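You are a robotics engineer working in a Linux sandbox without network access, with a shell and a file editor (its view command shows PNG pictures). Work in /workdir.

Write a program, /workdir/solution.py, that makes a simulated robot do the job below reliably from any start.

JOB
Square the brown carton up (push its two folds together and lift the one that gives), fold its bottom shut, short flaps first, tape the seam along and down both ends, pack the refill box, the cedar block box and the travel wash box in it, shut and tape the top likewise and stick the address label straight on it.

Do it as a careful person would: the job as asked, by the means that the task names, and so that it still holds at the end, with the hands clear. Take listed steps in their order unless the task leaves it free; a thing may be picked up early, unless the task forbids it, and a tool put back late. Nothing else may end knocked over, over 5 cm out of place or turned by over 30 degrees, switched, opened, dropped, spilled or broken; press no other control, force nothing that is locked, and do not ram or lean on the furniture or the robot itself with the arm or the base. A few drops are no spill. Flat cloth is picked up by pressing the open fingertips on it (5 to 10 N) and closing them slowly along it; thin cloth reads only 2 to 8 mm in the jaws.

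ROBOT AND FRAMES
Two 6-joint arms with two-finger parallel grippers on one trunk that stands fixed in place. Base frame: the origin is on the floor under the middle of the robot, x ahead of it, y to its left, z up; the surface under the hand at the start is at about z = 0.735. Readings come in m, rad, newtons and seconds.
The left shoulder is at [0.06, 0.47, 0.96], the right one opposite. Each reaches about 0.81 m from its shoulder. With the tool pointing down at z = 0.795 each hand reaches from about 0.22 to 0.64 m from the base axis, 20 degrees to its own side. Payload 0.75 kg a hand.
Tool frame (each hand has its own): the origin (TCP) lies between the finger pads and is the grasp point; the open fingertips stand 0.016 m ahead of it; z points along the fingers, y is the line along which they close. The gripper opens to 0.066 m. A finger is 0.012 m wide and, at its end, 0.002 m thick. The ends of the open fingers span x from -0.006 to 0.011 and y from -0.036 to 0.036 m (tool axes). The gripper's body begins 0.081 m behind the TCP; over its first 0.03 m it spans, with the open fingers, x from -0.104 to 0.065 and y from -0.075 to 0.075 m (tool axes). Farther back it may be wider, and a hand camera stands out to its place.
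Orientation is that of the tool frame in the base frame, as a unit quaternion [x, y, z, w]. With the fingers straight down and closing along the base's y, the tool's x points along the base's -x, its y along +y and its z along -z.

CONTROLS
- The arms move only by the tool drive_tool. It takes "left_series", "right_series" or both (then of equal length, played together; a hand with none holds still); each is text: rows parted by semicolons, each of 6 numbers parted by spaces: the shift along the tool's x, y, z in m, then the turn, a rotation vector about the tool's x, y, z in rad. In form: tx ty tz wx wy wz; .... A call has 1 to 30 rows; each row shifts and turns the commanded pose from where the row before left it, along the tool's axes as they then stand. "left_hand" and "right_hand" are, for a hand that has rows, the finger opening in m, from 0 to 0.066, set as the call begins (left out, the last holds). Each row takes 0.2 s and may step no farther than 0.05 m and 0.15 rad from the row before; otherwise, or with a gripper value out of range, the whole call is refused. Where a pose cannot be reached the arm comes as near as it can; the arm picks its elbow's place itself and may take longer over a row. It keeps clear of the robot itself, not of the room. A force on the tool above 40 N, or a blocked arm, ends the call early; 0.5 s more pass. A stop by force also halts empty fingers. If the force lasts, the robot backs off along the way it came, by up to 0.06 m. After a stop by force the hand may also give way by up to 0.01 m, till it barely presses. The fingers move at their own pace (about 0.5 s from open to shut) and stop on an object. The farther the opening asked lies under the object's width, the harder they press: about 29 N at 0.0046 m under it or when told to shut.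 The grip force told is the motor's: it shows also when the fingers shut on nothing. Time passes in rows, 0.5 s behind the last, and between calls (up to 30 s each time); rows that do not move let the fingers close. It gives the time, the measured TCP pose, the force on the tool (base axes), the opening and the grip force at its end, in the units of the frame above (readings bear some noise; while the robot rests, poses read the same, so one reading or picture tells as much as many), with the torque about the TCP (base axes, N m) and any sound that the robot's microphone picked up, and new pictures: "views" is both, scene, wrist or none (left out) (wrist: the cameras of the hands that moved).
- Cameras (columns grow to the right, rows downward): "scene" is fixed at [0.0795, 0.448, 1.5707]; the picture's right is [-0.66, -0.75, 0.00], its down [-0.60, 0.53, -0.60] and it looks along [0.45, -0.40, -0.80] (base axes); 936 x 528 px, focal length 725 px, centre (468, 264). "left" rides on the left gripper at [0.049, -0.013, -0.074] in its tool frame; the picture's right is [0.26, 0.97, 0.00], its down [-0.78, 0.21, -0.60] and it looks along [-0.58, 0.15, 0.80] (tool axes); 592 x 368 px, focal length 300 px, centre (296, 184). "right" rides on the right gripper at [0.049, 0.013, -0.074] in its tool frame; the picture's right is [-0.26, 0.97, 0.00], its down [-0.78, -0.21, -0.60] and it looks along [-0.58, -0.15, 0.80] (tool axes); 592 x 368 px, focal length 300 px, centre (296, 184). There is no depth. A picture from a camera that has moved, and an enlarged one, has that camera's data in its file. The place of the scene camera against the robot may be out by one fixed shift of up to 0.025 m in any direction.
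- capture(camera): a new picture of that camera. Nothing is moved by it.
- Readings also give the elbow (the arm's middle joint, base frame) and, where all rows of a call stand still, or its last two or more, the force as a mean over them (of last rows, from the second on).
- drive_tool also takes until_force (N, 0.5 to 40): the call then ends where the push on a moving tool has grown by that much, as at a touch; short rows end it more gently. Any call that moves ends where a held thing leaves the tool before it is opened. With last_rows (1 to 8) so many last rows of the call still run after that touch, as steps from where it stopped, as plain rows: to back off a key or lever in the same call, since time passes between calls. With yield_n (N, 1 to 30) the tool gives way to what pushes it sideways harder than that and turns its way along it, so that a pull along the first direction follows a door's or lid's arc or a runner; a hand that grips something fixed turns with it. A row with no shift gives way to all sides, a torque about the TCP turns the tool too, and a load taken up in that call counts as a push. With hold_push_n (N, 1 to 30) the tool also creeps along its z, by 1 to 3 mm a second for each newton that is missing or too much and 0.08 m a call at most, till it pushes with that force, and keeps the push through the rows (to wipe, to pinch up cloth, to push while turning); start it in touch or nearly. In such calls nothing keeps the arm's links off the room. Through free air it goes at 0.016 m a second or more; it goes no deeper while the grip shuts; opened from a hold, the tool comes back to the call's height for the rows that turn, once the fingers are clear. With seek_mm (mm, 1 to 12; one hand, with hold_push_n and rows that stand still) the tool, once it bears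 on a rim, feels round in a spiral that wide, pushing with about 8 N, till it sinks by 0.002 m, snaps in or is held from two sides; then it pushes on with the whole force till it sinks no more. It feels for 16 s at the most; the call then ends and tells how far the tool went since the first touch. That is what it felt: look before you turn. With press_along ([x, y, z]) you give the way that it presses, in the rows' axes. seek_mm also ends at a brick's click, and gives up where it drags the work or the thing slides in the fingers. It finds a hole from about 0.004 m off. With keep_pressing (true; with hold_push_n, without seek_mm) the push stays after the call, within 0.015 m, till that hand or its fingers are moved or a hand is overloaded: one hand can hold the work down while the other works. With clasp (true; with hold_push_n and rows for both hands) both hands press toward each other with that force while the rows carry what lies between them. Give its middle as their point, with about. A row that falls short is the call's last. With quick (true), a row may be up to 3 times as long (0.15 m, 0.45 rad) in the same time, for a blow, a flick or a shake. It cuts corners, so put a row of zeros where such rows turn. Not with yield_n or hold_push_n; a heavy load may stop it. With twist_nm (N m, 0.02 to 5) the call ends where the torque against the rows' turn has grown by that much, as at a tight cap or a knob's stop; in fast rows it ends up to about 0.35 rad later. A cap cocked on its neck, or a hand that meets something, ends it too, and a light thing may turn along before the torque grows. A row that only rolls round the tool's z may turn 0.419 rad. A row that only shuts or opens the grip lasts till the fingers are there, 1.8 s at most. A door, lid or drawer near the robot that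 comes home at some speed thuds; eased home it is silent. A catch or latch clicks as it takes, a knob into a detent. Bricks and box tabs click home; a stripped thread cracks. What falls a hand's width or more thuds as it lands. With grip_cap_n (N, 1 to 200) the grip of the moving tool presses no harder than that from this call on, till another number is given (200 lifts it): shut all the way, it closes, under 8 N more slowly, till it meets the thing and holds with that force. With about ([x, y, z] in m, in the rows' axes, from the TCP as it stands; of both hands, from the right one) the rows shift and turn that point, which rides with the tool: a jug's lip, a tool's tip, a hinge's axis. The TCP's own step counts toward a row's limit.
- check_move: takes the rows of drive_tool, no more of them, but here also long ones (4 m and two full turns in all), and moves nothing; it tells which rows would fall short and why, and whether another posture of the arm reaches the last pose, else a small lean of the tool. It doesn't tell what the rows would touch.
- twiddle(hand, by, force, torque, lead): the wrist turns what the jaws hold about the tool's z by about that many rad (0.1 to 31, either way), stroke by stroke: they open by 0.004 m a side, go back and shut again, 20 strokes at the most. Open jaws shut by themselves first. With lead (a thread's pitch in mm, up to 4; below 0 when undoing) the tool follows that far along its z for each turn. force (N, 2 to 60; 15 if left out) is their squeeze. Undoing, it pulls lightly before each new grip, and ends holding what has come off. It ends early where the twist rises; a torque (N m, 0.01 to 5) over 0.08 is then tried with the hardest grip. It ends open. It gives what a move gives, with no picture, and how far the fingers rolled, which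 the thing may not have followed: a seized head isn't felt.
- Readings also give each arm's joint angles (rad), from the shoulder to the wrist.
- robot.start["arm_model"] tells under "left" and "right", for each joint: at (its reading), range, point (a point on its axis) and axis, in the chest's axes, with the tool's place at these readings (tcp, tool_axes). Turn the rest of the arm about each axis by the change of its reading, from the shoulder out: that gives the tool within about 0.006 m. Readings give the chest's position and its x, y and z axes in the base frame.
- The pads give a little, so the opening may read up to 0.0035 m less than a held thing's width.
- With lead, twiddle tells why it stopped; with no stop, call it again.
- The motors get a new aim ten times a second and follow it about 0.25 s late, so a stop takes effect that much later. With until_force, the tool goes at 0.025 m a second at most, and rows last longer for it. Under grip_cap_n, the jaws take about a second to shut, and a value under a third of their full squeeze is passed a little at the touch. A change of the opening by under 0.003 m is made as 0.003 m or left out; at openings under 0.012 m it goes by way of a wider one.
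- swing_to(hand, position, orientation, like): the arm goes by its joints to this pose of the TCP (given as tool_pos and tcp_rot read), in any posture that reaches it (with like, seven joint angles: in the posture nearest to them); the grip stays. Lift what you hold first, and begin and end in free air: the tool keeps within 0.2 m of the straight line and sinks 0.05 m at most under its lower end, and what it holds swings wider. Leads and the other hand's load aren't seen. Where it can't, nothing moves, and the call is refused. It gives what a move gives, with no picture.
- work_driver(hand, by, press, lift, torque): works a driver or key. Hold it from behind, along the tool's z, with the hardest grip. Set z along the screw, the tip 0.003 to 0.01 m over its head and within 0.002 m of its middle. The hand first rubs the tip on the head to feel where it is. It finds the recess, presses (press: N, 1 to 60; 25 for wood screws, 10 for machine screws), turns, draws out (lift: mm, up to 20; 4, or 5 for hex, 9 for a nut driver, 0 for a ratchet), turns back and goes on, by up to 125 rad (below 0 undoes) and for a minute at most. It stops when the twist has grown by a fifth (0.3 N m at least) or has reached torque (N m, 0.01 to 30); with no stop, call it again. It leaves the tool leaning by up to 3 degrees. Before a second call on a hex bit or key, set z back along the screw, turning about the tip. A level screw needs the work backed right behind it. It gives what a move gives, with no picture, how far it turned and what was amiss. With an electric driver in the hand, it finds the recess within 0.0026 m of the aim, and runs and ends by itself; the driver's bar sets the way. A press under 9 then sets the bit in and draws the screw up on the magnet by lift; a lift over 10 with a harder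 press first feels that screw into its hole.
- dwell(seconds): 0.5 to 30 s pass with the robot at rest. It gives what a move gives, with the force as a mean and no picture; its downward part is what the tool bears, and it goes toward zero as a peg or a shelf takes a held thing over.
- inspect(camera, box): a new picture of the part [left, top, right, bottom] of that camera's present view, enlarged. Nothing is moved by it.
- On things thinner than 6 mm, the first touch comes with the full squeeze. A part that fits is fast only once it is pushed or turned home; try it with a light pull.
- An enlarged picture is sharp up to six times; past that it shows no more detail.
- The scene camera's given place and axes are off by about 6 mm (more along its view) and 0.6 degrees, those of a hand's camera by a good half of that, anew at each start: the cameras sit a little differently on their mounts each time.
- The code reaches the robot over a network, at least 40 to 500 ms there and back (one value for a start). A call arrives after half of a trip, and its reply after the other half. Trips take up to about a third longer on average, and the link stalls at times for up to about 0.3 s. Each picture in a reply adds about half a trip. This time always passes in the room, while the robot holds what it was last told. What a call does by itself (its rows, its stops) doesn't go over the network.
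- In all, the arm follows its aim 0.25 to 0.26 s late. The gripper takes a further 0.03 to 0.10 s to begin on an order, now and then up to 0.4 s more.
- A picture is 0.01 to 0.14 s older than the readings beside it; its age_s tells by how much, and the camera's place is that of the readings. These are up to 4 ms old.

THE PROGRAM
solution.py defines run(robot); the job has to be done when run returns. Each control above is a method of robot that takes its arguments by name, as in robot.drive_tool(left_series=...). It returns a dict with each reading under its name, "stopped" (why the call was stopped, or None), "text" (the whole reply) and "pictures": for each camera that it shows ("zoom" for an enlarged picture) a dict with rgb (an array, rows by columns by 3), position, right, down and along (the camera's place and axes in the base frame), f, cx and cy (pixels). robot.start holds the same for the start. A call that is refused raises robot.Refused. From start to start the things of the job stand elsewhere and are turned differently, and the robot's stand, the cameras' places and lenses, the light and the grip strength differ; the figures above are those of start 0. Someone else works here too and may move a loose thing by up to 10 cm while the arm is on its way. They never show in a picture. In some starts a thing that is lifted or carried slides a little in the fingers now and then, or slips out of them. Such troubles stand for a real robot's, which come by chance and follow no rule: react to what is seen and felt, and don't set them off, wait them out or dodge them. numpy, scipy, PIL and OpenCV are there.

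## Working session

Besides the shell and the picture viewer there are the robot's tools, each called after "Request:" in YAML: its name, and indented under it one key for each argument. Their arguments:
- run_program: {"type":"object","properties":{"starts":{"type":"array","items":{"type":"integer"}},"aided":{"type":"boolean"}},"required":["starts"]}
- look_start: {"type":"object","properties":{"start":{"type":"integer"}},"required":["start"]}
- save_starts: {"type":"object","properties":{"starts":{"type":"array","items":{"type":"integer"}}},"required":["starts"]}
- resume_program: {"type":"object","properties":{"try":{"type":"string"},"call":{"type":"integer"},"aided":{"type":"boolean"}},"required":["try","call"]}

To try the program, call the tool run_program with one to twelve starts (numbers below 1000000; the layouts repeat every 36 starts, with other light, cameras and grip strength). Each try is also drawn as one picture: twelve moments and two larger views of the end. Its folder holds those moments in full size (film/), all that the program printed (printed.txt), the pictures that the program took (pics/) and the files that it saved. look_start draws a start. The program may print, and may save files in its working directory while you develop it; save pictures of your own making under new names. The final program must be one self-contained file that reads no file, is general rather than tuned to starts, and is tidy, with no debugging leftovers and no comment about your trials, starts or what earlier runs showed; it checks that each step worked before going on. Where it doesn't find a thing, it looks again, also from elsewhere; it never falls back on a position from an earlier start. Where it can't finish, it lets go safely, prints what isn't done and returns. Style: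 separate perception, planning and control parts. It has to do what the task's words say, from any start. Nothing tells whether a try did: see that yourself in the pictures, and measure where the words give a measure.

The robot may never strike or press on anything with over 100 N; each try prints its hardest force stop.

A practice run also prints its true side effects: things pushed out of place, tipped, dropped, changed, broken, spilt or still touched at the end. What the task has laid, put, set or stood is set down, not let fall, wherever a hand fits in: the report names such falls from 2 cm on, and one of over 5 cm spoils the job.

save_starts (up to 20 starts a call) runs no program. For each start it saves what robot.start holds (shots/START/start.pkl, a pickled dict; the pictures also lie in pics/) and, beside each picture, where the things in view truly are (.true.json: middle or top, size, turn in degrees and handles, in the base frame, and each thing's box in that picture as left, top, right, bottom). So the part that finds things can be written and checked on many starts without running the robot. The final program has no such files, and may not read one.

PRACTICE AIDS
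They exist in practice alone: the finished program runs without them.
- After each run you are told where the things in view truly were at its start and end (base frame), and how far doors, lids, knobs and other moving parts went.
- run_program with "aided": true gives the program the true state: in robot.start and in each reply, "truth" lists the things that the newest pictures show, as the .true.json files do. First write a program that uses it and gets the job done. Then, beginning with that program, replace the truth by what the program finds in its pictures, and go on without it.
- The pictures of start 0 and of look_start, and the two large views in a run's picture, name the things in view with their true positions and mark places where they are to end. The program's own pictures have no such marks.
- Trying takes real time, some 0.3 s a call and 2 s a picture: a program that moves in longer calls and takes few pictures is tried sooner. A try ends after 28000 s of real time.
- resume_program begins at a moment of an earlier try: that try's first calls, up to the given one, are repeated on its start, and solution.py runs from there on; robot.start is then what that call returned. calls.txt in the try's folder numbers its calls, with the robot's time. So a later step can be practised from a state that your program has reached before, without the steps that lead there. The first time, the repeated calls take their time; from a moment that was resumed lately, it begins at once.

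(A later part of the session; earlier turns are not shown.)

```bash
cd /workdir && sed -n 1,470p src/g_steps.py
```

```text
# ----------------------------------------------------------------------------
# The job
# ----------------------------------------------------------------------------
SURVEY_SPOTS = {"right": [(0.42, -0.4), (0.56, -0.3), (0.42, -0.08), (0.5, -0.25), (0.55, -0.05)],
                "left": [(0.42, 0.3), (0.55, 0.15), (0.4, 0.05), (0.55, 0.33), (0.55, 0.0)]}
# Heights over the table at which the left and the right fingertip are tried on the folds.
FOLD_HEIGHTS = [(0.0022, 0.0087), (0.0022, 0.0072), (0.0037, 0.0087), (0.0022, 0.0102), (0.001, 0.0072),
                (0.0037, 0.0072), (0.001, 0.0087), (0.0037, 0.0102)]
GENTLE_GRIP = 14


class Workbench:
    """What all steps share: the robot, the estimate of the things, and the plainest moves."""

    def __init__(self, robot):
        self.world = World()
        self.estimate = self.world.estimate
        self.control = Control(robot, self.world)
        self.arms, self.planner = self.control.arms, self.control.planner
        self.eyes = Eyes(self.control)
        self.layout = Layout(self.world, self.planner)
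        self.gun_home, self.gun_in_hand = None, GUN_IN_HAND
        self.packed, self.joined = [], set()

    def site(self, name="carton"):
        return Site(self.estimate[name], self.world.carton.stance)

    def park(self, hand):
        self.control.travel(hand, PARKED[hand])

    def approach(self, hand, name, pose_for, **options):
        """Brings a hand to a pose that goes by a thing, and looks from there whether the thing is still in place."""
        doubted = False
        for _ in range(5):
            wanted = pose_for()
            self.control.travel(hand, wanted, **options)
            self.control.stay([hand], 1)
            if not (self.eyes.glance(hand, name) or doubted):
                self.eyes.locate(name, hand)
                doubted = np.linalg.norm(pose_for().p - wanted.p) < 0.015
            elif step_count(wanted, pose_for(), 0.02, 0.15) == 1:
                self.control.move(hand, pose_for())
                self.control.settle(hand)
                return
        raise Failed(f"the {name} does not stay in one place")

    def flap_angle(self, side):
        """How far the front (-1) or the back (1) long flap is folded in."""
        return max(np.degrees(self.estimate["carton"][5 + side]), 0)

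    def expect_flaps(self, long, short, spread=0.08):
        """Takes up how the upper flaps now stand, and that the work may have nudged the carton."""
        flaps = np.radians([long[0], short, long[1], short])
        shear_spread = max(self.estimate.spread("carton")[3], 0.04)
        self.estimate.set("carton", np.r_[self.estimate["carton"][:4], flaps],
                          np.r_[0.006, 0.006, 0.03, shear_spread, np.where(flaps > 0.1, spread, 0.02)])

    def expect_carton(self, stance, place, shear, flaps, spread):
        self.world.carton.stance = stance
        self.estimate.set("carton", np.r_[place, np.radians(np.r_[shear, flaps])],
                          np.r_[spread, spread, 5 * spread, 0.07, np.full(4, 0.01)])
        self.world.known.add("carton")


class Survey(Workbench):
    def survey(self):
        """Finds all things, and learns the errors of the arms and the cameras from how they show."""
        pictures = self.control.robot.start["pictures"]
        for hand in HANDS:
            self.world.find_fingers(self.control.view(pictures[hand], hand), self.arms[hand].opening)
        self.eyes.examine(self.control.view(pictures["scene"], "scene"), REGIONS)
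        square = block(vec(0.2, 0.26, 0))[::2]
        for round_ in range(3):
            self.park("left")
            for hand, spots in SURVEY_SPOTS.items():
                for spot in spots:
                    self.eyes.examine(self.eyes.look(hand, square + vec(*spot, TABLE), 1, 0.33 + 0.04 * round_), REGIONS)
                self.park(hand)
            self.eyes.examine(self.control.capture("scene"), REGIONS)
            if set(self.world.sought) <= {"leaflet"}:
                self.gun_home = self.estimate["gun"].copy()
                return
        raise Failed("not found: " + ", ".join(sorted(self.world.sought)))


class Handling(Workbench):
    """Taking up and setting down the boxes and the gun."""

    def holds(self, hand, width):
        return abs(self.arms[hand].opening - width + 0.001) < 0.005

    def take_box(self, name, hand, end, grasp):
        """Takes a box and lifts it a little; tells whether it is in the hand."""
        arm, control, size = self.arms[hand], self.control, BOX_SIZES[name]

        def state():
            return np.r_[self.estimate[name][:2], end[2] + wrap(self.estimate[name][2] - end[2], np.pi)]

        control.travel(hand, shifted(box_pose(end, grasp), 0.06 * Z), grip=WIDE_OPEN)
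        control.stay([hand], 1)
        if not self.eyes.glance(hand, name):
            self.eyes.locate(name, hand)
            control.travel(hand, shifted(box_pose(end, grasp), 0.06 * Z))
        if np.linalg.norm(vec(1, 1, 0.1) * (state() - end)) > 0.015:
            return False
        pose = box_pose(state(), grasp)
        control.move(hand, shifted(pose, 0.04 * Z))
        control.settle(hand)
        if control.move(hand, pose, speed=0.015):
            control.settle(hand)
            control.grip(hand, 0, 8, GENTLE_GRIP)
        dev("box", name, grasp, arm.opening, arm.squeeze, arm.pose.p - pose.p)
        if not any(self.holds(hand, width) for width in size[1:]):
            control.grip(hand, WIDE_OPEN)
            control.move(hand, shifted(pose, 0.07 * Z))
            self.estimate.loosen(name, [0.015, 0.015, 0.3])
            self.eyes.locate(name, hand)
            return False
        middle, forward = vec(*state()[:2], TABLE + size[2] / 2), heading(state()[2])
        arm.carry(name, [np.r_[(middle + side * (size[0] / 2 - 0.025) * forward - pose.p) @ pose.R, 0.033]
                         for side in (-1, 0, 1)])
        control.move(hand, shifted(pose, 0.06 * Z), speed=0.015)
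        return True

    def move_box(self, name):
        """Carries a box to a free place; it may also find it elsewhere than it was thought to be."""
        hand, end, grasp, place = self.layout.box_move(name)
        if not self.take_box(name, hand, end, grasp):
            return
        self.estimate.set(name, place, [0.004, 0.004, 0.05])
        self.set_down(hand, box_pose(place, grasp))
        if hand == "right":
            self.park(hand)

    def set_down(self, hand, pose):
        """Lets go of what the hand holds at a pose, and looks where it then lies."""
        control, name = self.control, self.arms[hand].cargo
        control.travel(hand, shifted(pose, 0.06 * Z))
        control.settle(hand)
        control.move(hand, shifted(pose, -0.001 * Z), speed=0.012)
        self.arms[hand].carry(None)
        self.world.known.add(name)
        control.grip(hand, WIDE_OPEN, 3)
        control.move(hand, shifted(backed_off(pose, 0.05), 0.01 * Z), hold=1)
        if not self.eyes.glance(hand, name):
            self.eyes.locate(name, hand)

    def take_gun(self):
        """Takes the gun by its handle and lifts it a little."""
        arm, control = self.arms["right"], self.control
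        for _ in range(4):
            self.approach("right", "gun", lambda: shifted(gun_grasp(self.world.place("gun")), 0.06 * Z), grip=0.055)
            pose = gun_grasp(self.world.place("gun"))
            if control.move("right", pose, speed=0.02):
                control.settle("right")
                control.grip("right", 0, 5)
            dev("gun", arm.opening, arm.pose.p - pose.p)
            if self.holds("right", GUN_HANDLE):
                arm.carry("gun", GUN_BALLS, GUN_PAYLOAD)
                control.move("right", shifted(pose, 0.05 * Z), speed=0.02)
                return
            control.grip("right", 0.055)
            control.move("right", shifted(pose, 0.06 * Z))
            self.estimate.loosen("gun", [0.01, 0.01, 0.1])
        raise Failed("the tape gun could not be taken")

    def lay_gun(self, state):
        """Lowers the gun from over its place and lets go of it."""
        arm, control = self.arms["right"], self.control
        pose = gun_grasp(self.world.things["gun"].pose(state))
        control.move("right", shifted(pose, 0.05 * Z), speed=0.02)
        control.settle("right")
        arm.payload = GUN_PAYLOAD._replace(weight=2)
        control.move("right", pose, speed=0.008)
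        arm.carry(None)
        control.grip("right", 0.055)
        self.estimate.set("gun", state, [0.008, 0.008, 0.06])
        self.world.known.add("gun")
        control.move("right", shifted(pose, 0.06 * Z), hold=1)
        self.eyes.locate("gun", "right")

    def make_room(self):
        """Clears the places where the carton is going to be worked on."""
        place = self.layout.gun_place(self.gun_home, "bottom up")
        if np.linalg.norm(place - self.gun_home) > 1e-3:
            self.take_gun()
            self.lay_gun(place)
            self.park("right")
        for _ in range(10):
            names = [name for name in BOX_SIZES if self.layout.in_the_way(name) or not self.layout.packing_hold(name)]
            if not names:
                return
            self.move_box(min(names, key=lambda name: np.linalg.norm(self.world.place(name).p - SHOULDER["left"])))
        raise Failed("the boxes could not be moved out of the way")


class Erecting(Workbench):
    """From the flat carton to one that stands bottom up."""

    def draw_carton_near(self):
        """Slides the flat carton under two fingertips to where both hands can work on its folds."""
        control = self.control
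        for _ in range(4):
            if np.linalg.norm(vec(1, 1, 0.2) * (self.layout.flat_place() - self.estimate["flat carton"])) < 0.016:
                return
            for hand in HANDS:
                self.approach(hand, "flat carton", lambda: self.site("flat carton").drag_finger(hand, 0.07), grip=0)
            here, there = self.site("flat carton"), Site(self.layout.flat_place())
            control.move_both({hand: here.drag_finger(hand, 0.018) for hand in HANDS}, speed=0.02)
            control.touch_down(HANDS)
            height = {hand: self.arms[hand].tips[2] - TABLE for hand in HANDS}
            control.stay(HANDS, 2, force={hand: -6 * Z for hand in HANDS})
            control.move_both({hand: [here.toward(there, share).drag_finger(hand, height[hand])
                                      for share in (0.25, 0.5, 0.75, 1, 1.1)] for hand in HANDS}, speed=0.01)
            dev("drag", there.state - here.state, height, [arm.pose.p - arm.aim.p for arm in self.arms.values()])
            control.stay(HANDS, 1, force={hand: NO_FORCE for hand in HANDS})
            control.move_both({hand: there.drag_finger(hand, 0.09) for hand in HANDS}, hold=1)
            self.estimate.set("flat carton", there.state, [0.02, 0.02, 0.1])
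            if not all([self.eyes.glance(hand, "flat carton") for hand in HANDS]):
                self.eyes.locate("flat carton", "left")
        raise Failed("the flat carton could not be drawn within reach")

    def square_up(self):
        control, outside = self.control, {"left": LEFT_FOLD - 0.018, "right": RIGHT_FOLD + 0.016}
        for heights in FOLD_HEIGHTS:
            self.draw_carton_near()
            for hand, opening in (("left", 0), ("right", WIDE_OPEN)):
                self.approach(hand, "flat carton", grip=opening,
                              pose_for=lambda: self.site("flat carton").fold_finger(hand, outside[hand], 0.06))
            site = self.site("flat carton")
            control.move_both({hand: site.fold_finger(hand, outside[hand], 0.009) for hand in HANDS}, speed=0.02)
            control.touch_down(HANDS)
            table = {hand: self.on_fold(site, hand)[2] for hand in HANDS}
            dev("table", table)
            if (self.open_folds(site, {hand: table[hand] + height for hand, height in zip(HANDS, heights)})
                    and self.work_folds(site, table)):
                break
            control.stay(HANDS, 3, force={hand: NO_FORCE for hand in HANDS})
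            control.move_both({hand: [site.fold_finger(hand, outside[hand] + 0.01 * MIRROR[hand], height)
                                      for height in (self.on_fold(site, hand)[2], 0.1)] for hand in HANDS}, speed=0.01)
            self.estimate.loosen("flat carton", [0.02, 0.02, 0.08])
        else:
            raise Failed("the carton's folds did not give")
        self.world.known.discard("flat carton")
        self.expect_carton("lying", np.r_[site.at(0.145, 0, 0)[:2], site.state[2]], 85, [0] * 4, 0.015)
        self.park("right")
        self.eyes.locate("carton", "left")
        if abs(np.degrees(self.estimate["carton"][3]) - 87) > 14:
            raise Failed("the carton did not stay square")

    def on_fold(self, site, hand):
        """Where the fingertip that works on a fold is, in the carton's axes."""
        arm = self.arms[hand]
        outer = arm.pose.R[:, 1] * np.sign(arm.pose.R[:, 1] @ site.along)
        return site.local(arm.tips + WIDE_OPEN / 2 * outer * (hand == "right"))

    def open_folds(self, site, height):
        """Pushes the folds together and lifts the right one; tells whether it gave."""
        control = self.control

        def push(force, way):
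            return {"left": force * unit(way), "right": -force * unit(way)}

        def gap():
            return np.linalg.norm(self.on_fold(site, "right") - self.on_fold(site, "left"))

        control.move_both({"left": site.fold_finger("left", LEFT_FOLD - 0.014, height["left"]),
                           "right": site.fold_finger("right", RIGHT_FOLD + 0.012, height["right"])}, speed=0.005)
        control.settle(*HANDS, tolerance=0.0007)
        control.move_both({"left": site.fold_finger("left", LEFT_FOLD - 0.002, height["left"]),
                           "right": site.fold_finger("right", RIGHT_FOLD, height["right"])}, speed=0.005)
        control.stay(HANDS, 4, force=push(10, site.along))
        shut = gap()
        dev("pressed", shut, [self.on_fold(site, hand) - height[hand] * Z for hand in HANDS])
        if shut < RIGHT_FOLD - LEFT_FOLD - 0.015:
            return False
        control.move("right", site.fold_finger("right", RIGHT_FOLD - 0.003, height["right"] + 0.04), speed=0.005)
        for force in (14, 18, 22, 25):
            control.stay(HANDS, 7, force=push(force, site.along + 0.11 * Z))
            dev("push", force, shut - gap(), [self.on_fold(site, hand) - height[hand] * Z for hand in HANDS])
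            if shut - gap() > 0.0022:
                return shut - gap() < 0.04
        return False

    def work_folds(self, site, table):
        """Opens the tube and folds it well past square, so that it springs back to square; tells whether it did."""
        control, left, side = self.control, self.arms["left"], 2 * HALF_WIDTH

        def right(angle, corner=RIGHT_FOLD, above=0.003):
            edge = side * swing(X, Z, angle)
            return site.fold_finger("right", corner + edge[0], table["right"] + above + edge[2])

        for angles, force, down in (((20, 25, 30), 11, 0), (range(35, 61, 5), 9, 0), (range(65, 86, 5), 6, 0),
                                    ((90, 96), 5, 7)):
            corners = [RIGHT_FOLD - side * max(np.cos(np.radians(angle)), 0) for angle in angles]
            way = unit(2 * HALF_LENGTH * site.along + side * swing(site.along, Z, angles[-1]))
            control.move_both({"left": [site.fold_finger("left", corner - 0.222, table["left"] + 0.0025, max(25, angle - 48))
                                        for angle, corner in zip(angles, corners)],
                               "right": [right(angle, corner) for angle, corner in zip(angles, corners)]},
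                              speed=0.012, force={"left": force * way, "right": -force * way - down * Z})
            dev("open", angles[-1], [arm.pose.p - arm.aim.p for arm in self.arms.values()], truth=True)
            if (left.pose.p - left.aim.p) @ site.along > 0.011:
                return False
        control.move("left", [site.fold_finger("left", *stop) for stop in ((-0.01, 0.02, 48), (-0.09, 0.1, 40), (-0.14, 0.2, 25))],
                     force=NO_FORCE)
        control.move("right", [right(angle) for angle in range(100, 121, 5)], speed=0.01, force=-3 * site.along - 8 * Z)
        control.move("right", [right(angle) for angle in (125, 130, 135, 140, 142)], speed=0.01, force=-site.along - 5 * Z)
        dev("over", self.arms["right"].pose.p - self.arms["right"].aim.p, truth=True)
        control.move("right", [right(angle, above=0.008) for angle in range(142, 84, -5)], speed=0.01, force=NO_FORCE)
        control.shift("right", 0.08 * Z + 0.04 * site.along)
        return True

    def flap_hinge(self):
        """The middle of the hinge of the upper long bottom flap of the lying carton."""
        corner = 2 * HALF_WIDTH * swing(X, Z, np.degrees(self.estimate["carton"][3]))
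        return self.site().at(corner[0], -LONG_HINGE, corner[2] + 1.5 * CARD)

    def stand_up(self):
        """Takes the lying carton by a bottom flap and stands it bottom up on the work spot."""
        control, arm = self.control, self.arms["left"]
        if self.world.carton.stance != "lying":
            return self.eyes.locate("carton", "left")
        for _ in range(4):
            self.approach("left", "carton", grip=WIDE_OPEN,
                          pose_for=lambda: backed_off(self.site().flap_pinch(self.flap_hinge() + 0.04 * Z, 15), 0.07))
            here, hinge = self.site(), self.flap_hinge()
            control.move("left", [backed_off(here.flap_pinch(hinge - 0.01 * Z, 15), back) for back in (0.055, 0)], speed=0.02)
            control.move("left", here.flap_pinch(hinge, 15), grip=0, hold=5)
            dev("pinch", arm.opening, arm.squeeze, truth=True)
            if 0.001 < arm.opening < 0.007:
                break
            control.grip("left", WIDE_OPEN)
            control.move("left", backed_off(arm.aim, 0.06))
            self.estimate.loosen("carton", [0.01, 0.01, 0.05, 0.05, 0, 0, 0, 0])
        else:
            raise Failed("the carton's flap could not be taken")
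        there, shear = Site(WORK_SPOT["bottom up"], "bottom up"), np.degrees(self.estimate["carton"][3])
        standing = there.at(HALF_WIDTH * np.cos(np.radians(shear)), HALF_WIDTH + CARD / 2, there.long_hinge)
        path = [here.toward(there, share).flap_pinch(flat(hinge + share * (standing - hinge)) + (TABLE + height) * Z, pitch)
                for share, height, pitch in ((0, 0.265, 42), (0.5, 0.28, 60), (1, 0.28, 80), (1, 0.27, 97), (1, 0.226, 97))]
        arm.carry("carton", [np.r_[(here.at(along, across, HALF_WIDTH) - arm.pose.p) @ arm.pose.R, 0.11]
                             for along in (-0.04, 0.04) for across in (-0.05, 0.06)])
        control.move("left", path, speed=0.015, turning=0.08)
        control.move("left", there.flap_pinch(standing, 90), speed=0.005)
        dev("stood", arm.opening, arm.pose.p - arm.aim.p)
        arm.carry(None)
        self.expect_carton("bottom up", there.state, shear, [0] * 4, 0.012)
        control.grip("left", 0.04)
        control.move("left", backed_off(arm.aim, 0.08))
        self.eyes.locate("carton", "left")


class Turning(Workbench):
    """Moving the standing carton between the shut fingers of both hands."""

    def move_clasp(self, here, there, stops, force, **options):
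        """Each stop is the share of the way from here to there, the height, the turn and the fingers' gap."""
        paths = {hand: [here.toward(there, share).clasp(hand, *stop) for share, *stop in stops] for hand in HANDS}
        inward = here.toward(there, stops[-1][0]).across
        self.control.move_both(paths, force={hand: force * MIRROR[hand] * inward for hand in HANDS}, **options)

    def clasp_carton(self, height):
        self.approach("left", "carton", lambda: self.site().clasp("left", self.site().top + 0.06, 0, 0.05), grip=0)
        self.approach("right", "carton", lambda: self.site().clasp("right", self.site().top + 0.11, 0, 0.03), grip=0,
                      flipped=True)
        here = self.site()
        self.move_clasp(here, here, [(0, height, 0, 0.018)], 0)
        self.control.settle(*HANDS)
        self.move_clasp(here, here, [(0, height, 0, 0)], 0, speed=0.008)
        self.move_clasp(here, here, [(0, height, 0, 0)], 12, hold=4)
        dev("clasp", [here.local(arm.tips) for arm in self.arms.values()], truth=True)
        return here

    def release_clasp(self, here, there, height, turned):
        self.move_clasp(here, there, [(1, height + 0.002, turned, 0.005)], 0, hold=2)
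        self.move_clasp(here, there, [(1, height + 0.044, turned, 0.018), (1, 0.3, turned, 0.03)], 0)
        self.estimate.set("carton", np.r_[there.state, self.estimate["carton"][3:]],
                          np.r_[0.012, 0.012, 0.07, self.estimate.spread("carton")[3:]])
        self.park("right")

    def turn_over(self):
        """Clasps the carton between the hands and rolls it upright."""
        if self.world.carton.stance == "upright":
            return self.eyes.locate("carton", "left")
        self.centre_carton()
        low = 0.12
        high = 2 * LONG_HINGE + FLAP + CARD - low
        here, there = self.clasp_carton(low), Site(WORK_SPOT["upright"], "upright")
        self.move_clasp(here, there, [(0, 0.2, 0, 0)], 12, speed=0.02)
        for angles in np.linspace(0, 183, 19)[1:].reshape(3, 6):
            self.move_clasp(here, there, [(angle / 183, 0.2, angle, 0) for angle in angles], 12)
            dev("turn", np.linalg.norm(self.arms["left"].tips - self.arms["right"].tips), truth=True)
        self.move_clasp(here, there, [(1, high + 0.02, 183, 0)], 12, speed=0.02)
        self.move_clasp(here, there, [(1, high - 0.014, 183, 0)], 6, speed=0.008)
        dev("down", truth=True)
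        self.expect_carton("upright", there.state, 90, [0] * 4, 0.012)
        self.release_clasp(here, there, high - 0.014, 183)
        self.eyes.locate("carton", "left")

    def work_spot(self):
        return Site(WORK_SPOT[self.world.carton.stance], self.world.carton.stance)

    def off_spot(self):
        return np.linalg.norm(vec(1, 1, 0.15) * (self.work_spot().state - self.site().state))

    def site_on_spot(self):
        if self.off_spot() > 0.025:
            raise Failed("the carton is no longer on the work spot")
        return self.site()

    def centre_carton(self):
        """Brings the standing carton back to the work spot, if it has got away from there."""
        for _ in range(4):
            if self.off_spot() < 0.012:
                return
            there = self.work_spot()
            dev("centre", there.state - self.site().state)
            if self.flap_angle(1) < 15:
                self.draw_by_flap(there)
            else:
                self.carry_between_hands(there)
            self.estimate.set("carton", np.r_[there.state, self.estimate["carton"][3:]],
                              np.r_[0.01, 0.01, 0.08, 0.04, self.estimate.spread("carton")[4:]])
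            self.eyes.locate("carton", "left")
        raise Failed("the carton could not be brought back to the work spot")

    def draw_by_flap(self, there):
        """Slides the carton by its upright back flap."""
        control, arm = self.control, self.arms["left"]

        def pinch(site):
            shear = self.estimate["carton"][3]
            return site.flap_pinch(site.at(HALF_WIDTH * np.cos(shear), HALF_WIDTH + CARD / 2, site.long_hinge), 90, 15)

        self.approach("left", "carton", lambda: backed_off(pinch(self.site()), 0.07), grip=0.05)
        here = self.site()
        control.move("left", pinch(here), speed=0.02)
        control.grip("left", 0)
        control.move("left", [shifted(pinch(here.toward(there, share)), lift * Z)
                              for share, lift in ((0, 0.003), (0.5, 0.003), (1, 0.003), (1, 0))], speed=0.008, turning=0.05)
        control.settle("left")
        control.grip("left", 0.04)
        control.move("left", backed_off(arm.aim, 0.08))

    def carry_between_hands(self, there):
        height = there.top - 0.025
        here = self.clasp_carton(height)
        self.move_clasp(here, there, [(0, height + 0.006, 0, 0), (1, height + 0.006, 0, 0), (1, height, 0, 0)], 8, speed=0.008)
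        self.release_clasp(here, there, height, 0)


class Folding(Turning):
    """Shuts the four flaps that are uppermost."""

    def fold_short_flaps(self):
        for _ in range(3):
            self.centre_carton()
            self.push_short_flaps()
            if self.crease_short_flaps():
                return
        raise Failed("the short flaps do not stay shut")

    def push_short_flaps(self):
        """Folds both short flaps in at once, so that the carton is not pushed away."""
        control, opening = self.control, 0.04
        for hand in HANDS:
            self.approach(hand, "carton", lambda: self.site().short_flap_pad(hand, 0, 0.12, 0.015, 0, opening), grip=opening)
        site = self.site_on_spot()
        control.move_both({hand: site.short_flap_pad(hand, 0, 0.052, 0.015, 0, opening) for hand in HANDS}, speed=0.02)
        control.settle(*HANDS)
```

```bash
cd /workdir && sed -n 470,880p src/g_steps.py
```

```text
        control.settle(*HANDS)
        for angles in ((0, 10, 20), (30, 40, 50), (60, 70, 80, 90), (100, 110), (122,)):
            force = np.interp(angles[-1], [0, 60], [2, 5])
            control.move_both({hand: [site.short_flap_pad(hand, angle, np.interp(angle, [70, 110], [0.052, 0.043]), 0.002,
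                                                          np.interp(angle, [10, 100], [0, 48]), opening) for angle in angles]
                               for hand in HANDS}, speed=0.01,
                              force={hand: force * swing(-MIRROR[hand] * site.along, -Z, angles[-1]) for hand in HANDS})
            dev("short", angles[-1], [arm.pose.p - arm.aim.p for arm in self.arms.values()], truth=angles[-1] in (50, 122))
        control.move_both({hand: [site.short_flap_pad(hand, angle, 0.045, 0.008, 48, opening) for angle in (100, 80, 60)]
                           + [site.short_flap_pad(hand, 0, 0.09, 0.02, 30, opening)] for hand in HANDS},
                          speed=0.015, force={hand: NO_FORCE for hand in HANDS})
        self.expect_flaps((0, 0), 60)

    def crease_short_flaps(self):
        """Squeezes each short flap against its wall, after which it stays level; tells whether both were felt."""
        control = self.control
        control.move_both({hand: self.site().astride_end(hand, 0, 0.1) for hand in HANDS},
                          grip={hand: WIDE_OPEN for hand in HANDS}, hold=1)
        for hand in HANDS:
            self.eyes.glance(hand, "carton")
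        site = self.site()
        control.move_both({hand: site.astride_end(hand, 0.007, 0.05) for hand in HANDS})
        control.settle(*HANDS)
        control.move_both({hand: site.astride_end(hand, 0.007, -0.035) for hand in HANDS}, speed=0.012)
        dev("astride", [arm.pose.p - arm.aim.p for arm in self.arms.values()], truth=True)
        for rows in (5, 8):
            control.stay(HANDS, rows, grip={hand: 0.016 for hand in HANDS})
        dev("squeeze", [(arm.opening, arm.squeeze) for arm in self.arms.values()], truth=True)
        squeezed = all(arm.opening < 0.021 and arm.squeeze > 0.8 for arm in self.arms.values())
        control.stay(HANDS, 3, grip={hand: WIDE_OPEN for hand in HANDS})
        control.move_both({hand: site.astride_end(hand, 0.007, 0.11) for hand in HANDS}, speed=0.02)
        self.expect_flaps((0, 0), 91, 0.03)
        dev("creased", truth=True)
        self.park("right")
        self.eyes.locate("carton", "left")
        return squeezed

    def look_along_seam(self, hand):
        """A picture of the carton's top and of the end wall on the hand's side, in which both long flaps stand out."""
        site, end = self.site(), MIRROR[hand]
        points = np.vstack([site.area((-0.03 * end, 0.113 * end), (-0.07, 0.07)) + site.top * Z,
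                            site.area((0.113 * end,), (-0.06, 0.06)) + (site.top - 0.06) * Z])
        return self.eyes.look(hand, points, distance=0.26, side=swing(end * site.along, Z, 45))

    def pinch_long_flap(self, side):
        """Takes a long flap by its near end."""
        control, arm = self.control, self.arms["left"]

        def pinch():
            return self.site().end_pinch(side, self.flap_angle(side))

        for _ in range(3):
            self.approach("left", "carton", lambda: shifted(backed_off(pinch(), 0.06), 0.01 * Z), grip=0.04)
            control.move("left", [backed_off(pinch(), 0.035), pinch()], speed=0.02)
            control.grip("left", 0)
            dev("end pinch", side, self.flap_angle(side), arm.opening, arm.pose.p - arm.aim.p)
            if self.holds("left", CARD):
                return
            control.grip("left", 0.04)
            control.move("left", backed_off(arm.aim, 0.06))
            self.estimate.loosen("carton", [0.01, 0.01, 0.05, 0.05, 0.2, 0, 0.2, 0])
            self.eyes.locate("carton", "left")
        raise Failed("a long flap could not be taken")

    def crease_long_flap(self, side):
        """The left hand bends a long flap and the right one presses it flat; it then stays half shut."""
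        control, left, right = self.control, self.arms["left"], self.arms["right"]
        self.approach("right", "carton", lambda: self.site().long_flap_press(side, 70, 0.1), grip=0)
        self.site_on_spot()
        self.pinch_long_flap(side)
        site = self.site()
        most = max(angle for angle in range(50, 75, 2) if angle == 50 or room(
            "left", *arm_balls("left", postures("left", site.end_pinch(side, angle))[0], 0), FURNITURE) > 0.008)
        control.move("left", [site.end_pinch(side, angle) for angle in np.linspace(self.flap_angle(side), most, 8)],
                     turning=0.08)
        control.move("right", site.long_flap_press(side, most, 0.02))
        control.settle("right")
        inward = swing(-side * site.across, -Z, most)
        control.move("right", site.long_flap_press(side, most), speed=0.01, force=4 * inward)
        dev("crease", most, left.opening, left.pose.p - left.aim.p, right.pose.p - right.aim.p, truth=True)
        control.grip("left", 0.03, 2)
        loose = shifted(left.aim, -0.01 * inward)
        control.move("left", [loose, shifted(backed_off(loose, 0.03), 0.005 * Z), shifted(backed_off(loose, 0.055), 0.03 * Z)],
                     speed=0.02)
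        dev("let go", truth=True)
        control.move("right", site.long_flap_press(side, 90), speed=0.005, force=-11 * Z, hold=8)
        dev("flat", site.local(right.tips) - site.top * Z, truth=True)
        control.move("right", [site.long_flap_press(side, angle, 0.003) for angle in (75, 55)], speed=0.008, force=NO_FORCE)
        control.move("right", site.long_flap_press(side, 70, 0.1))
        self.expect_flaps([50 if flap == side else self.flap_angle(flap) for flap in (-1, 1)], 91, 0.12)
        dev("rest", truth=True)

    def fold_long_flaps(self):
        """Creases the long flaps until both stay half shut, from where one hand can press them down together."""
        self.centre_carton()
        for _ in range(3):
            sides = [side for side in (-1, 1) if self.flap_angle(side) < 45]
            if not sides:
                return
            for side in sides:
                self.crease_long_flap(side)
            self.eyes.locate("carton", "right")
            self.park("right")
            self.approach("left", "carton", lambda: self.site().astride_seam(-0.01, 0, 0.08, 25), grip=0.055)
        raise Failed("the long flaps do not stay half shut")

    def hold_long_flaps(self):
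        """Presses both long flaps shut with the left hand; they are half shut unless tape has joined them."""
        control = self.control
        self.approach("left", "carton", lambda: self.site().astride_seam(-0.01, 0, 0.08, 25), grip=0.055)
        site, joined = self.site_on_spot(), self.world.carton.stance in self.joined
        control.move("left", site.astride_seam(-0.01, 0, 0.05, 25))
        control.settle("left")
        control.move("left", site.astride_seam(-0.01, 0, 0.001, 25), speed=0.006, force=-20 * Z, hold=2)
        self.expect_flaps((89, 89), 91, 0.02)
        view = control.capture("left")
        self.eyes.examine(view, ["carton"])
        self.eyes.examine(self.eyes.zoom(self.world.corners("carton")), ["carton"])
        dev("held", site.local(self.arms["left"].tips) - site.top * Z, site.local(self.site().centre), truth=True)
        if not (joined or self.world.seam_is_shut(view)) or np.linalg.norm(self.site().centre - site.centre) > 0.013:
            raise Failed("the long flaps did not go down together")


class Taping(Handling, Folding):
    """Runs the tape gun up the far end, along the seam and down the near end."""

    def roller_place(self, site):
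        gun = compose(self.arms["right"].pose, self.gun_in_hand)
        return site.local(gun.p + gun.R @ GUN_ROLLER) - site.top * Z

    def roll_to(self, site, along, height, lean, roll=1.5, **options):
        self.control.move("right", site.roller(self.gun_in_hand, along, height, lean, roll),
                          **{"speed": 0.008, "turning": 0.06, **options})
        dev("  roll", "%.0f %.0f %.0f" % (1000 * along, 1000 * height, lean), (1000 * self.roller_place(site)).round().astype(int), "P", site.local(site.centre + self.arms["right"].push).round().astype(int), "rips", self.control.sounds.count("rip"), gun_truth(site))

    def roll_on_wall(self, site, along, *pose):
        """Rolls to a height on an end wall and presses hard enough for the tape; gives the aim along the carton."""
        inward = -np.sign(along)
        self.roll_to(site, along, *pose)
        while inward * self.arms["right"].push @ site.along < 5.2 and abs(along) > 0.06:
            along += 0.008 * inward
            self.roll_to(site, along, *pose)
        return along

    def roll_on_top(self, site, along, lean):
        """Rolls along the top, aimed just under where the roller bears; gives how far it has sunk."""
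        before = self.roller_place(site)[2]
        self.roll_to(site, along, np.clip(before - 0.003, -0.015, 0.025), lean, force=-7 * Z)
        return before - self.roller_place(site)[2]

    def steady_carton(self, site, across, force):
        self.control.move("left", site.side_hold(0.025, across, 0.02))
        self.control.settle("left")
        self.control.move("left", site.side_hold(0.025, across, 0.004), speed=0.01)
        self.control.stay(["left"], 3, force={"left": -force * Z})

    def lift_left_hand(self):
        self.control.stay(["left"], 2, force={"left": NO_FORCE})
        self.control.shift("left", 0.025 * Z, speed=0.015)

    def fetch_gun(self):
        """Takes the gun, lets it sag to its stop in the jaws, and shows it to the left hand's camera."""
        control, arm, site = self.control, self.arms["right"], self.site()
        self.take_gun()
        control.shift("right", 0.04 * Z)
        control.grip("right", 0, 5, GENTLE_GRIP)
        control.grip("right", 0, 3)
        control.shift("right", 0.16 * Z - 0.04 * Y)
        control.travel("right", site.roller(GUN_IN_HAND, 0.165, 0.05, 18, 3))
        self.estimate.set("held gun", 0, HeldGun.SPREAD)
        gun, sightings = compose(arm.pose, GUN_IN_HAND), 0
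        points = np.vstack([gun.p + block(vec(0.18, 0.08, 0.1), 0.07 * X) @ gun.R.T,
                            site.area((0.05,), (-0.075, 0.075)) + site.top * Z])
        for slew in (0, 40, 15, 55):
            view = self.eyes.look("left", points, distance=0.27, side=swing(swing(-site.along, site.across, slew), Z, 25))
            self.eyes.examine(view, ["carton"])
            sightings += self.world.find_held_gun(view, arm.pose)
            dev_seen(self.world, view, ["held gun"], ["held gun"])
            dev("held gun", sightings, self.estimate["held gun"], self.estimate.spread("held gun"))
            if sightings == 2:
                break
        self.gun_in_hand = self.world.things["held gun"].in_hand(self.estimate["held gun"])

    def tape_far_end(self, site):
        """Starts the tape on the far wall and rolls up over the edge."""
        self.roll_to(site, 0.155, 0.045, 18, 3)
        self.control.settle("right")
        self.roll_to(site, 0.15, -0.03, 32, speed=0.02)
        along = 0.094
        for height in (-0.03, -0.018, -0.006):
            along = self.roll_on_wall(site, along, height, 39)
        for height in np.arange(0.002, 0.06, 0.005):
            self.roll_to(site, along, height, 39)
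            if height > 0.01 and self.roller_place(site)[0] < along + 0.01:
                break
        self.roll_to(site, 0.08, height, 14)

    def tape_seam(self, site):
        """Rolls along the seam until the roller drops off the near edge; gives where that is."""
        self.roll_to(site, 0.08, 0.009, 14, speed=0.005)
        for along in (0.08, 0.08, 0.07, 0.058, 0.045):
            self.roll_on_top(site, along, 13)
        self.lift_left_hand()
        self.control.move("left", site.astride_seam(-0.055, 0.01, 0.05))
        self.control.travel("left", site.side_hold(-0.04, 0.085, 0.045))
        self.steady_carton(site, 0.058, 15)
        for along, lean in ((0.02, 5), (-0.005, -5), (-0.03, -15), (-0.055, -25), (-0.075, -33)):
            self.roll_on_top(site, along, lean)
        top = self.roller_place(site)[2]
        for along in np.arange(-0.083, -0.16, -0.008):
            self.roll_to(site, along, top - 0.003, -33)
            if self.roller_place(site)[2] < top - 0.007:
                break
        return along - 0.008, top - 0.018

    def tape_near_end(self, site, edge, height):
        """Rolls down the near wall, and tips the gun and draws it off so that its blade cuts the tape."""
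        self.roll_to(site, edge, height, -48, 7, force=NO_FORCE)
        self.lift_left_hand()
        self.steady_carton(site, 0, 22)
        self.roll_to(site, edge, height, -68, 11)
        along = edge + 0.03
        for drop in (0, 0.012, 0.024, 0.036):
            along = self.roll_on_wall(site, along, height - drop, -68, 11)
        cuts, height = self.control.sounds.count("snap"), height - 0.036
        for along, lean in ((along, -56), (along, -48), (along, -40), (-0.14, -35), (-0.175, -30)):
            if self.control.sounds.count("snap") == cuts:
                self.roll_to(site, along, height, lean, 9, speed=0.012)
        self.control.move("right", [site.roller(self.gun_in_hand, *stop) for stop in (
            (min(along, -0.15), height + 0.01, -38, 9), (-0.17, 0.04, -30, 10), (-0.12, 0.11, -20, 12))], speed=0.02)

    def run_tape(self):
        """One stroke with the gun, which is then laid back."""
        control, site = self.control, self.site()
        control.sounds.clear()
        self.tape_far_end(site)
        self.tape_near_end(site, *self.tape_seam(site))
        dev("tape", control.sounds.count("rip"), control.sounds.count("snap"), truth=True)
        self.lift_left_hand()
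        control.shift("left", 0.07 * Z + 0.08 * unit(flat(SHOULDER["left"] - site.centre)))
        self.put_gun_back()

    def put_gun_back(self):
        place = self.layout.gun_place(self.gun_home, self.world.carton.stance)
        self.control.travel("right", shifted(gun_grasp(self.world.things["gun"].pose(place)), 0.22 * Z - 0.03 * Y))
        self.lay_gun(place)

    def taped_spots(self):
        """Looks at the carton from both ends, and tells for each spot of the seam and the ends whether tape shows."""
        taped = np.zeros(len(TAPE_SPOTS), bool)
        for hand in 2 * HANDS[::-1]:
            self.park(OTHER[hand])
            self.expect_flaps((80, 80), 91, 0.3)
            self.eyes.locate("carton", hand)
            view = self.look_along_seam(hand)
            self.expect_flaps((80, 80), 91, 0.3)
            self.eyes.examine(view, ["carton"])
            contrast = self.world.tape_contrast(view)
            dev("taped", self.flap_angle(-1), self.flap_angle(1), [int(1000 * contrast.get(spot, -0.009)) for spot in range(13)])
            taped[[spot for spot in contrast if contrast[spot] > 0.06]] = True
            if taped.all():
                break
        return taped

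    def tape(self):
        for _ in range(4):
            self.fold_long_flaps()
            self.fetch_gun()
            self.hold_long_flaps()
            self.run_tape()
            taped = self.taped_spots()
            if taped[1:-1].sum() > 4:
                self.joined.add(self.world.carton.stance)
                self.expect_flaps((90, 90), 91, 0.02)
            else:
                self.expect_flaps((54, 54), 91, 0.15)
            if taped.all():
                return
            self.eyes.locate("carton", "left")
        raise Failed("the tape does not stick all along the seam")


class Filling(Handling, Folding):
    def pack(self):
        for name in PACKING:
            for _ in range(6):
                if name in self.packed:
                    break
                self.centre_carton()
                hold = self.layout.packing_hold(name)
                if hold is None:
                    self.move_box(name)
                elif self.take_box(name, "left", *hold):
                    self.put_in(name)
            if name not in self.packed:
                raise Failed(f"the {name} could not be packed")

    def put_in(self, name):
        """Lowers the held box into the carton, with the hand along its diagonal, and checks that it is there."""
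        control, arm, site = self.control, self.arms["left"], self.site()
        grasp, rail, floor = PACKING[name]
        lean, along = max(grasp.lean, 12), max(rail, -0.02)

        def tips_over(height, lean=grasp.lean, along=rail):
            return site.inside(31, lean, along, floor + height + 0.107 * np.cos(np.radians(lean)))

        control.travel("left", site.inside(40, 12, -0.02, 0.385))
        control.move("left", site.inside(40, 12, -0.02, 0.24))
        control.settle("left")
        control.move("left", site.inside(40, 12, -0.02, 0.197), speed=0.01)
        dev("rail", site.local(arm.pose.p) - site.local(arm.aim.p), arm.felt[2], arm.opening)
        control.move("left", site.inside(31, lean, along, 0.197), turning=0.06)
        control.move("left", tips_over(0.04, lean, along), speed=0.01)
        dev("in", site.local(arm.pose.p) - site.local(arm.aim.p), arm.felt[2])
        control.move("left", tips_over(0.03), speed=0.01, turning=0.06)
        control.move("left", tips_over(0.012), speed=0.005)
        dev("floor", site.local(arm.pose.p) - site.local(arm.aim.p), arm.felt[2], arm.opening, truth=True)
        arm.carry(None)
        control.grip("left", arm.opening + 0.013, 3)
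        control.move("left", [tips_over(0.05), site.inside(31, lean, along, 0.2), site.inside(31, lean, along, 0.36)],
                     speed=0.015, hold=1)
        self.expect_flaps((0, 0), 0)
        self.eyes.locate("carton", "left")
        if not self.is_packed(name):
            self.world.lose(name, site.centre)
            raise Failed(f"the {name} is not in the carton")
        self.packed.append(name)

    def is_packed(self, name):
        site = self.site()
        view = self.eyes.look("left", site.area((-0.09, 0.09), (-0.05, 0.05)) + 0.1 * Z, distance=0.26, side=Z)
        self.eyes.examine(view, ["carton"])
        dev("packed", name, self.world.seen_inside(view, name), box_truth(name, site))
        return True


class Labelling(Workbench):
    def take_label(self, hold):
        """Pinches the label's free edge and peels it off the feeder."""
        control, arm = self.control, self.arms["right"]
        slope = np.tan(np.radians(hold.pitch))

        def pose(depth, height):
            return label_grasp(self.world.place("label"), hold, depth, height)

        for _ in range(4):
            self.approach("right", "label", lambda: pose(-0.02, 0.06), grip=0.03, flipped=hold.flipped)
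            control.move("right", pose(-0.015, 0.02 * slope), speed=0.015)
            control.settle("right")
            control.move("right", pose(LABEL_DEPTH, -0.003 * slope), speed=0.008)
            control.settle("right")
            dev_zoom(arm.tips, 0.08)
            control.move("right", pose(LABEL_DEPTH, 0.018 * slope), grip=0, speed=0.002, hold=4)
            dev("label", hold, arm.opening, arm.squeeze)
            dev_zoom(arm.tips, 0.08)
            control.move("right", [pose(0.002, 0.005 + 0.018 * slope), pose(-0.008, 0.025)], speed=0.004)
            control.move("right", [pose(-0.008, 0.06), pose(0, LABEL_LIFT)], speed=0.008)
            dev("peeled", arm.opening, arm.squeeze)
            dev_zoom(arm.tips, 0.15)
            if self.has_label():
                return
            control.grip("right", 0.03)
            self.estimate.loosen("label", [0.005, 0.005, 0.05])
            self.eyes.locate("label", "right")
        raise Failed("the label could not be taken")

    def has_label(self):
        return self.arms["right"].squeeze > 22

    def dab(self, site, along):
        pose = site.astride_seam(along, LABEL_ACROSS, 0.002, 28)
        self.control.move("left", [shifted(pose, 0.02 * Z), pose], speed=0.01)
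        self.control.stay(["left"], 3, force={"left": -8 * Z})

    def lift_finger(self):
        self.control.stay(["left"], 1, force={"left": NO_FORCE})
        self.control.shift("left", 0.02 * Z)

    def stick_label(self):
        control = self.control
        self.eyes.locate("carton", "right")
        hold = self.layout.label_hold()
        self.take_label(hold)
        self.approach("left", "carton", lambda: self.site().astride_seam(-0.11, LABEL_ACROSS, 0.07, 28), grip=0)
        site = self.site()
        self.arms["right"].carry("label", [vec(0, 0, 0.04, 0.05), vec(0, 0, 0.08, 0.06)])
        control.travel("right", site.label_hold(hold, 0, 0.15))
        self.arms["right"].carry(None)
        control.move("right", site.label_hold(hold, -0.022, 0.09))
        control.settle("right")
        dev_zoom(site.at(0, 0, 0.15), 0.15)
        control.move("right", [site.label_hold(hold, *stop) for stop in
                               ((-0.022, 0.07), (-0.01, 0.05), (-0.004, 0.035), (0, 0.02), (0, 0.013))], speed=0.005)
        self.dab(site, -0.04)
        dev_zoom(site.at(0, 0, 0.15), 0.15)
        control.grip("right", 0.01, 3)
        control.move("right", site.label_hold(hold, 0.03, 0.016), speed=0.005)
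        control.move("right", site.label_hold(hold, 0.05, 0.08))
        self.park("right")
        for along in (0, 0.04):
            self.lift_finger()
            self.dab(site, along)
        self.lift_finger()
        control.shift("left", 0.07 * Z - 0.03 * site.along)
        self.estimate.set("stuck label", np.r_[site.at(0, LABEL_ACROSS, 0)[:2], site.state[2]], [0.015, 0.015, 0.15])
        self.world.known.add("stuck label")
        self.eyes.locate("stuck label", "left")
        dev("stuck", site.local(self.world.place("stuck label").p), self.estimate["stuck label"][2] - site.state[2], box_truth("address label", site))
```

```bash
cd /workdir && cat dev/shim.py build.py tmp/ed.py
```

```text
# ---- development only ----
import builtins, pickle, os, sys, time, traceback
np.set_printoptions(precision=4,suppress=True,linewidth=220)
_log=open('log.txt','w') if 'runs' in os.getcwd() else None
def log(*a): builtins.print(*a,file=_log,flush=True)
class Spy:
    def __init__(s,robot,n=0):
        s.robot=robot; s.start=robot.start; s.Refused=robot.Refused; s.n=n; s.truth={}; s.t=0; s.take(robot.start)
    def take(s,r):
        s.t=r.get('time',s.t)
        for t in r.get('truth') or []: s.truth[t['name'].replace('brown carton','c')]=dict(t,at=s.n)
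    def __getattr__(s,name):
        if name.startswith('__'): raise AttributeError(name)
        def f(**k):
            r=getattr(s.robot,name)(**k); s.n+=1; s.take(r)
            if r.get('stopped') and 'was asked' not in r['stopped']: log('   STOP',s.n,r['stopped'][:90])
            for l in r['text'].split('\n'):
                if 'reach' in l or ('heard' in l and set(l.split('heard: ')[1].split(', '))!={'rip'}): log('   !!',s.n,l[:170])
            return r
        return f
SPY=None; JOB=None; FITS=[]
def fmt(v):
    if isinstance(v,dict): return ' '.join(fmt(x) for x in v.values())
    if isinstance(v,(list,tuple)): return ' '.join(fmt(x) for x in v)
    if isinstance(v,np.ndarray): return '['+' '.join(fmt(x) for x in v)+']'
    if isinstance(v,(float,np.floating)): return '%.1f'%(v*1000) if abs(v)<0.45 else '%.3g'%v
    return str(v)
def cstate():
    o=[]
    for n,t in SPY.truth.items():
        if t['at']!=SPY.n: continue
        if n=='c': o.append(f"C{t['centre']} y{t['yaw']:.0f} t{t['tilt']}")
        elif n.startswith('c ') and 'now' in t and abs(t['now'])>0.5 and n not in('c back wall','c right wall'): o.append(''.join(w[0] for w in n.split()[1:])+f"={t['now']:.0f}")
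    return ' '.join(sorted(o))
def dev(*a,truth=False):
    if truth and SPY.truth: SPY.capture(camera='scene')
    log(SPY.n,fmt(list(a)),cstate() if truth else '')
def dev_zoom(point,size):
    if SPY.truth:
        JOB.eyes.zoom(block(np.full(3,size),point)); log(SPY.n,'  zoom')
def dev_shot(cam):
    if SPY.truth: SPY.capture(camera=cam); log(SPY.n,'  shot',cam)
MOT=[]
def dev_motion(arms,r):
    for a in arms: MOT.append((SPY.n,a.hand,a.goal.copy(),a.way.copy(),a.trim.copy(),a.force.copy(),a.motors.copy(),a.payload.weight,a.felt.copy(),bool(r['stopped'])))
def box_truth(name,site):
    if not SPY.truth: return ''
    SPY.capture(camera='scene'); t=SPY.truth.get(name)
    if t is None or t['at']<SPY.n-1: return 'unseen'
    return [site.local(vec(*t['centre'])),'yaw',int(np.degrees(wrap(np.radians(t['yaw'])-site.state[2],np.pi))),'tilt',t['tilt']]
def gun_truth(site):
    if not SPY.truth or 'gun' not in OPT: return ''
    if 'cams' in OPT: SPY.capture(camera='right')
    if 'zoom' in OPT: JOB.eyes.zoom(block(np.full(3,0.24),site.at(0,0,site.top)))
    else: SPY.capture(camera='scene')
    g=SPY.truth['red tape gun']
    if g['at']<SPY.n-2: return 'unseen'
    t=true_state(JOB.world,'carton'); sh=''
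    if t is not None: sh=' c(%.0f %.0f %.0f)'%(*(1000*site.local(vec(*t[:2],0))[:2]),np.degrees(wrap(t[2]-site.state[2],np.pi)))
    u=-site.along; ey=site.across; d=vec(*g['centre'])-vec(*g['handles'][0])
    ga=np.arctan2(d@u,-d[2])+np.arctan2(0.017,0.0935); ro=np.arcsin(d@ey/0.0935)
    gx=unit((-Z*np.cos(ga)+u*np.sin(ga))*np.cos(ro)+ey*np.sin(ro)); gy=-u*np.cos(ga)-Z*np.sin(ga)
    r=site.local(vec(*g['centre'])+0.1415*gx-0.051*gy)-site.top*Z
    return '| gam %.0f roll %.0f tilt %d roller (%.0f %.0f %.0f)'%(np.degrees(ga),np.degrees(ro),g['tilt'],*(1000*r))+sh+(' T%d'%SPY.truth['c']['tilt'] if SPY.truth['c']['tilt']!=90 else '')+' '+' '.join(x for x in cstate().split() if x[:3] in (('bbf','fbf') if site.stance!='upright' else ('btf','ftf')) and x[-2:]!='90')
def dev_fit(w,name,fit,u,share): FITS.append((name,fit,u,share))
TN={'flat carton':'c','leaflet':'carton leaflet','gun':'red tape gun','label':'address label'}
def true_state(w,name):
    T=SPY.truth; fresh=lambda k: k in T and T[k]['at']==SPY.n
    if name=='carton' and w.carton.stance!='lying':
        for a,b in (('c','c back wall'),('c front top flap','c back top flap'),('c front bottom flap','c back bottom flap'),('c left wall','c right wall')):
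            if fresh(a) and fresh(b):
                k='pivot' if 'flap' in a else 'centre'; A,B=vec(*T[a].get(k,T[a]['centre'])),vec(*T[b].get(k,T[b]['centre']))
                return np.r_[(A+B)[:2]/2,np.radians(T['c']['yaw']) if fresh('c') else bearing(B-A) if 'left' in a else w.estimate[name][2]]
        return None
    k='c' if name=='carton' else TN.get(name,name)
    if fresh(k): return np.r_[T[k]['centre'][:2],np.radians(T[k]['yaw']+90*(name=='label'))]
def dev_seen(w,view,names,found):
    o=[]
    for n in names:
        f=[x for x in FITS if x[0]==n]
        if not f: continue
        t=true_state(w,n) if n in found else None; e=''
        if t is not None: d=w.estimate[n][:3]-t; e='(%.0f %.0f %.0f)'%(d[0]*1000,d[1]*1000,np.degrees(wrap(d[2],np.pi)))
        if n=='carton' and n in found: e+=' '+str(np.degrees(w.estimate[n][3:]).round().astype(int))
        o.append(f"{n[:3]}{'' if n in found else '?'}{'*'*(len(f)-1)} {f[-1][3]:.2f}{e}")
    log(SPY.n,'  see',view.camera[0],' '.join(o) or f'none {list(names)[:1]}')
    if FITS and _log:
        sys.path.insert(0,'/workdir/dev'); im=np.clip(view.rgb,0,255).astype(np.uint8).copy()
        for n,fit,u,share in FITS:
            for part in np.split(fit.corners(u)[0],fit.cuts): cv2.polylines(im,[cv2.convexHull(np.clip(part,-9e3,9e3).astype(np.int32))],True,(0,255,0) if n in found else (255,0,255),1)
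        os.makedirs('fits',exist_ok=True); cv2.imwrite(f'fits/{SPY.n:04d}_{view.camera}.jpg',im[...,::-1])
    FITS.clear()
class Pk(pickle.Pickler):
    def persistent_id(s,o):
        if o is SPY: return 'SPY'
        if isinstance(o,type) and globals().get(o.__name__) is o: return o.__name__
class Un(pickle.Unpickler):
    def persistent_load(s,k): return globals()[k]
STEP=[0]
def save(tag,first):
    if _log: Pk(open(f'state{tag}.pkl','wb')).dump((JOB,SPY.n,SPY.truth,SPY.start['pictures'],first)); open(f'state{tag}.txt','w').write(str(SPY.n))
def dev_trouble(t):
    log('TROUBLE',SPY.n,'step',STEP[0],t,[f.name for f in traceback.extract_tb(sys.exc_info()[2])][1:6]); print('TROUBLE step',STEP[0],'call',SPY.n,t[:80])
def dev_save():
    if SPY.truth:
        SPY.capture(camera='scene')
        log(SPY.n,'  after',cstate(),[(n,t['centre'],t['yaw'],t['tilt']) for n,t in SPY.truth.items() if t['at']==SPY.n and TN.get('gun')*('gun' in JOB.world.sought)==n or n in JOB.world.sought])
    JOB._t=SPY.t; save(f'T{SPY.n}',STEP[0])
def run(robot):
    global SPY,JOB
    SPY=Spy(robot); first=0
    if 'resume' in OPT:
        def miss(e): return sum(np.abs(np.delete(robot.start[h+'_joint angles'],2)-e[1][0].arms[h].motors).sum() for h in HANDS)+abs(robot.start['time']-getattr(e[1][0],'_t',robot.start['time']))
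        k,(JOB,SPY.n,tr,pics,*rest)=min(((k,Un(open(f'/workdir/runs/{r}/state{k}.pkl','rb')).load()) for r,k in (x.split(':') for x in OPT['resume'].split(','))),key=miss)
        first=rest[0] if rest else int(k)+1; SPY.truth=dict(tr,**SPY.truth); SPY.start=dict(SPY.start,pictures=pics)
        again=k[0]=='T'
    else: JOB=Job(SPY); again=False
    steps=JOB.steps()
    if 'test' in globals(): steps=test(JOB,steps)
    if 'tries' in OPT: Job.ATTEMPTS=int(OPT['tries'])
    for k,(name,step) in list(enumerate(steps))[first:min(int(OPT.get('to',99))+1,first+int(OPT.get('n',99)))]:
        t=time.process_time(); STEP[0]=k
        if again and k==first:
            step=(lambda step,once=[1]: lambda: (once and once.pop() and JOB.look_again(),step()))(step)
        try:
            try: trouble=JOB.attempt(step)
            finally: _log and pickle.dump(MOT,open('motion.pkl','wb'))
        except Exception as e:
            log('CRASH',k,name,repr(e),traceback.format_exc()[-900:]); print('CRASH',k,name,repr(e)); return
        if trouble: log('FAILED',k,name,trouble); print('FAILED',k,name,trouble); return
        log(f'=== {k} {name} done: call {SPY.n} t {SPY.t:.0f} cpu {time.process_time()-t:.0f}')
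        JOB._t=SPY.t; save(k,k+1)
    print('ALL DONE')
"""build.py final | build.py dev [to=STEP] [resume=RUN:STEP] [test=FILE] [pics=1]"""
import glob,sys,re,os,pickle
def source(upto='z',dev=False):
    s=''.join(open(f).read() for f in sorted(glob.glob('/workdir/src/[a-z]_*.py')) if f.split('/')[-1][0]<=upto).rstrip()+'\n'
    return s if dev else re.sub(r'(?m)^ *dev(_\w+)?\(.*\n','',s)
if __name__=='__main__':
    s=source(); open('/workdir/dev/core.py','w').write(s)
    if sys.argv[1]=='dev':
        o=dict(a.split('=') for a in sys.argv[2:])
        s=source(dev=True)+f'\n\nOPT={o!r}\n'+open('/workdir/dev/shim.py').read()
        if 'test' in o: s+='\n'+open(o['test']).read()
        if 'resume' in o:
            for r,k in (x.split(':') for x in o['resume'].split(',')): print('resume',r,'call',open(f'/workdir/runs/{r}/state{k}.txt').read())
    open('/workdir/solution.py','w').write(s)
    compile(s,'solution.py','exec'); print('built',len(s.split('\n')),'lines')

def sub(f,a,b,n=1):
    p='/workdir/src/'+f; s=open(p).read(); assert s.count(a)>=1,(f,a)
    if n==1: assert s.count(a)==1,(f,a,s.count(a))
    open(p,'w').write(s.replace(a,b))
def swap(f,start,end,new):
    """replaces from the text `start` up to (not including) the text `end`"""
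    p='/workdir/src/'+f; s=open(p).read(); assert s.count(start)==1,(f,start,s.count(start)); i=s.index(start)
    j=len(s) if end is None else s.index(end,i+len(start))
    open(p,'w').write(s[:i]+new+s[j:])
```

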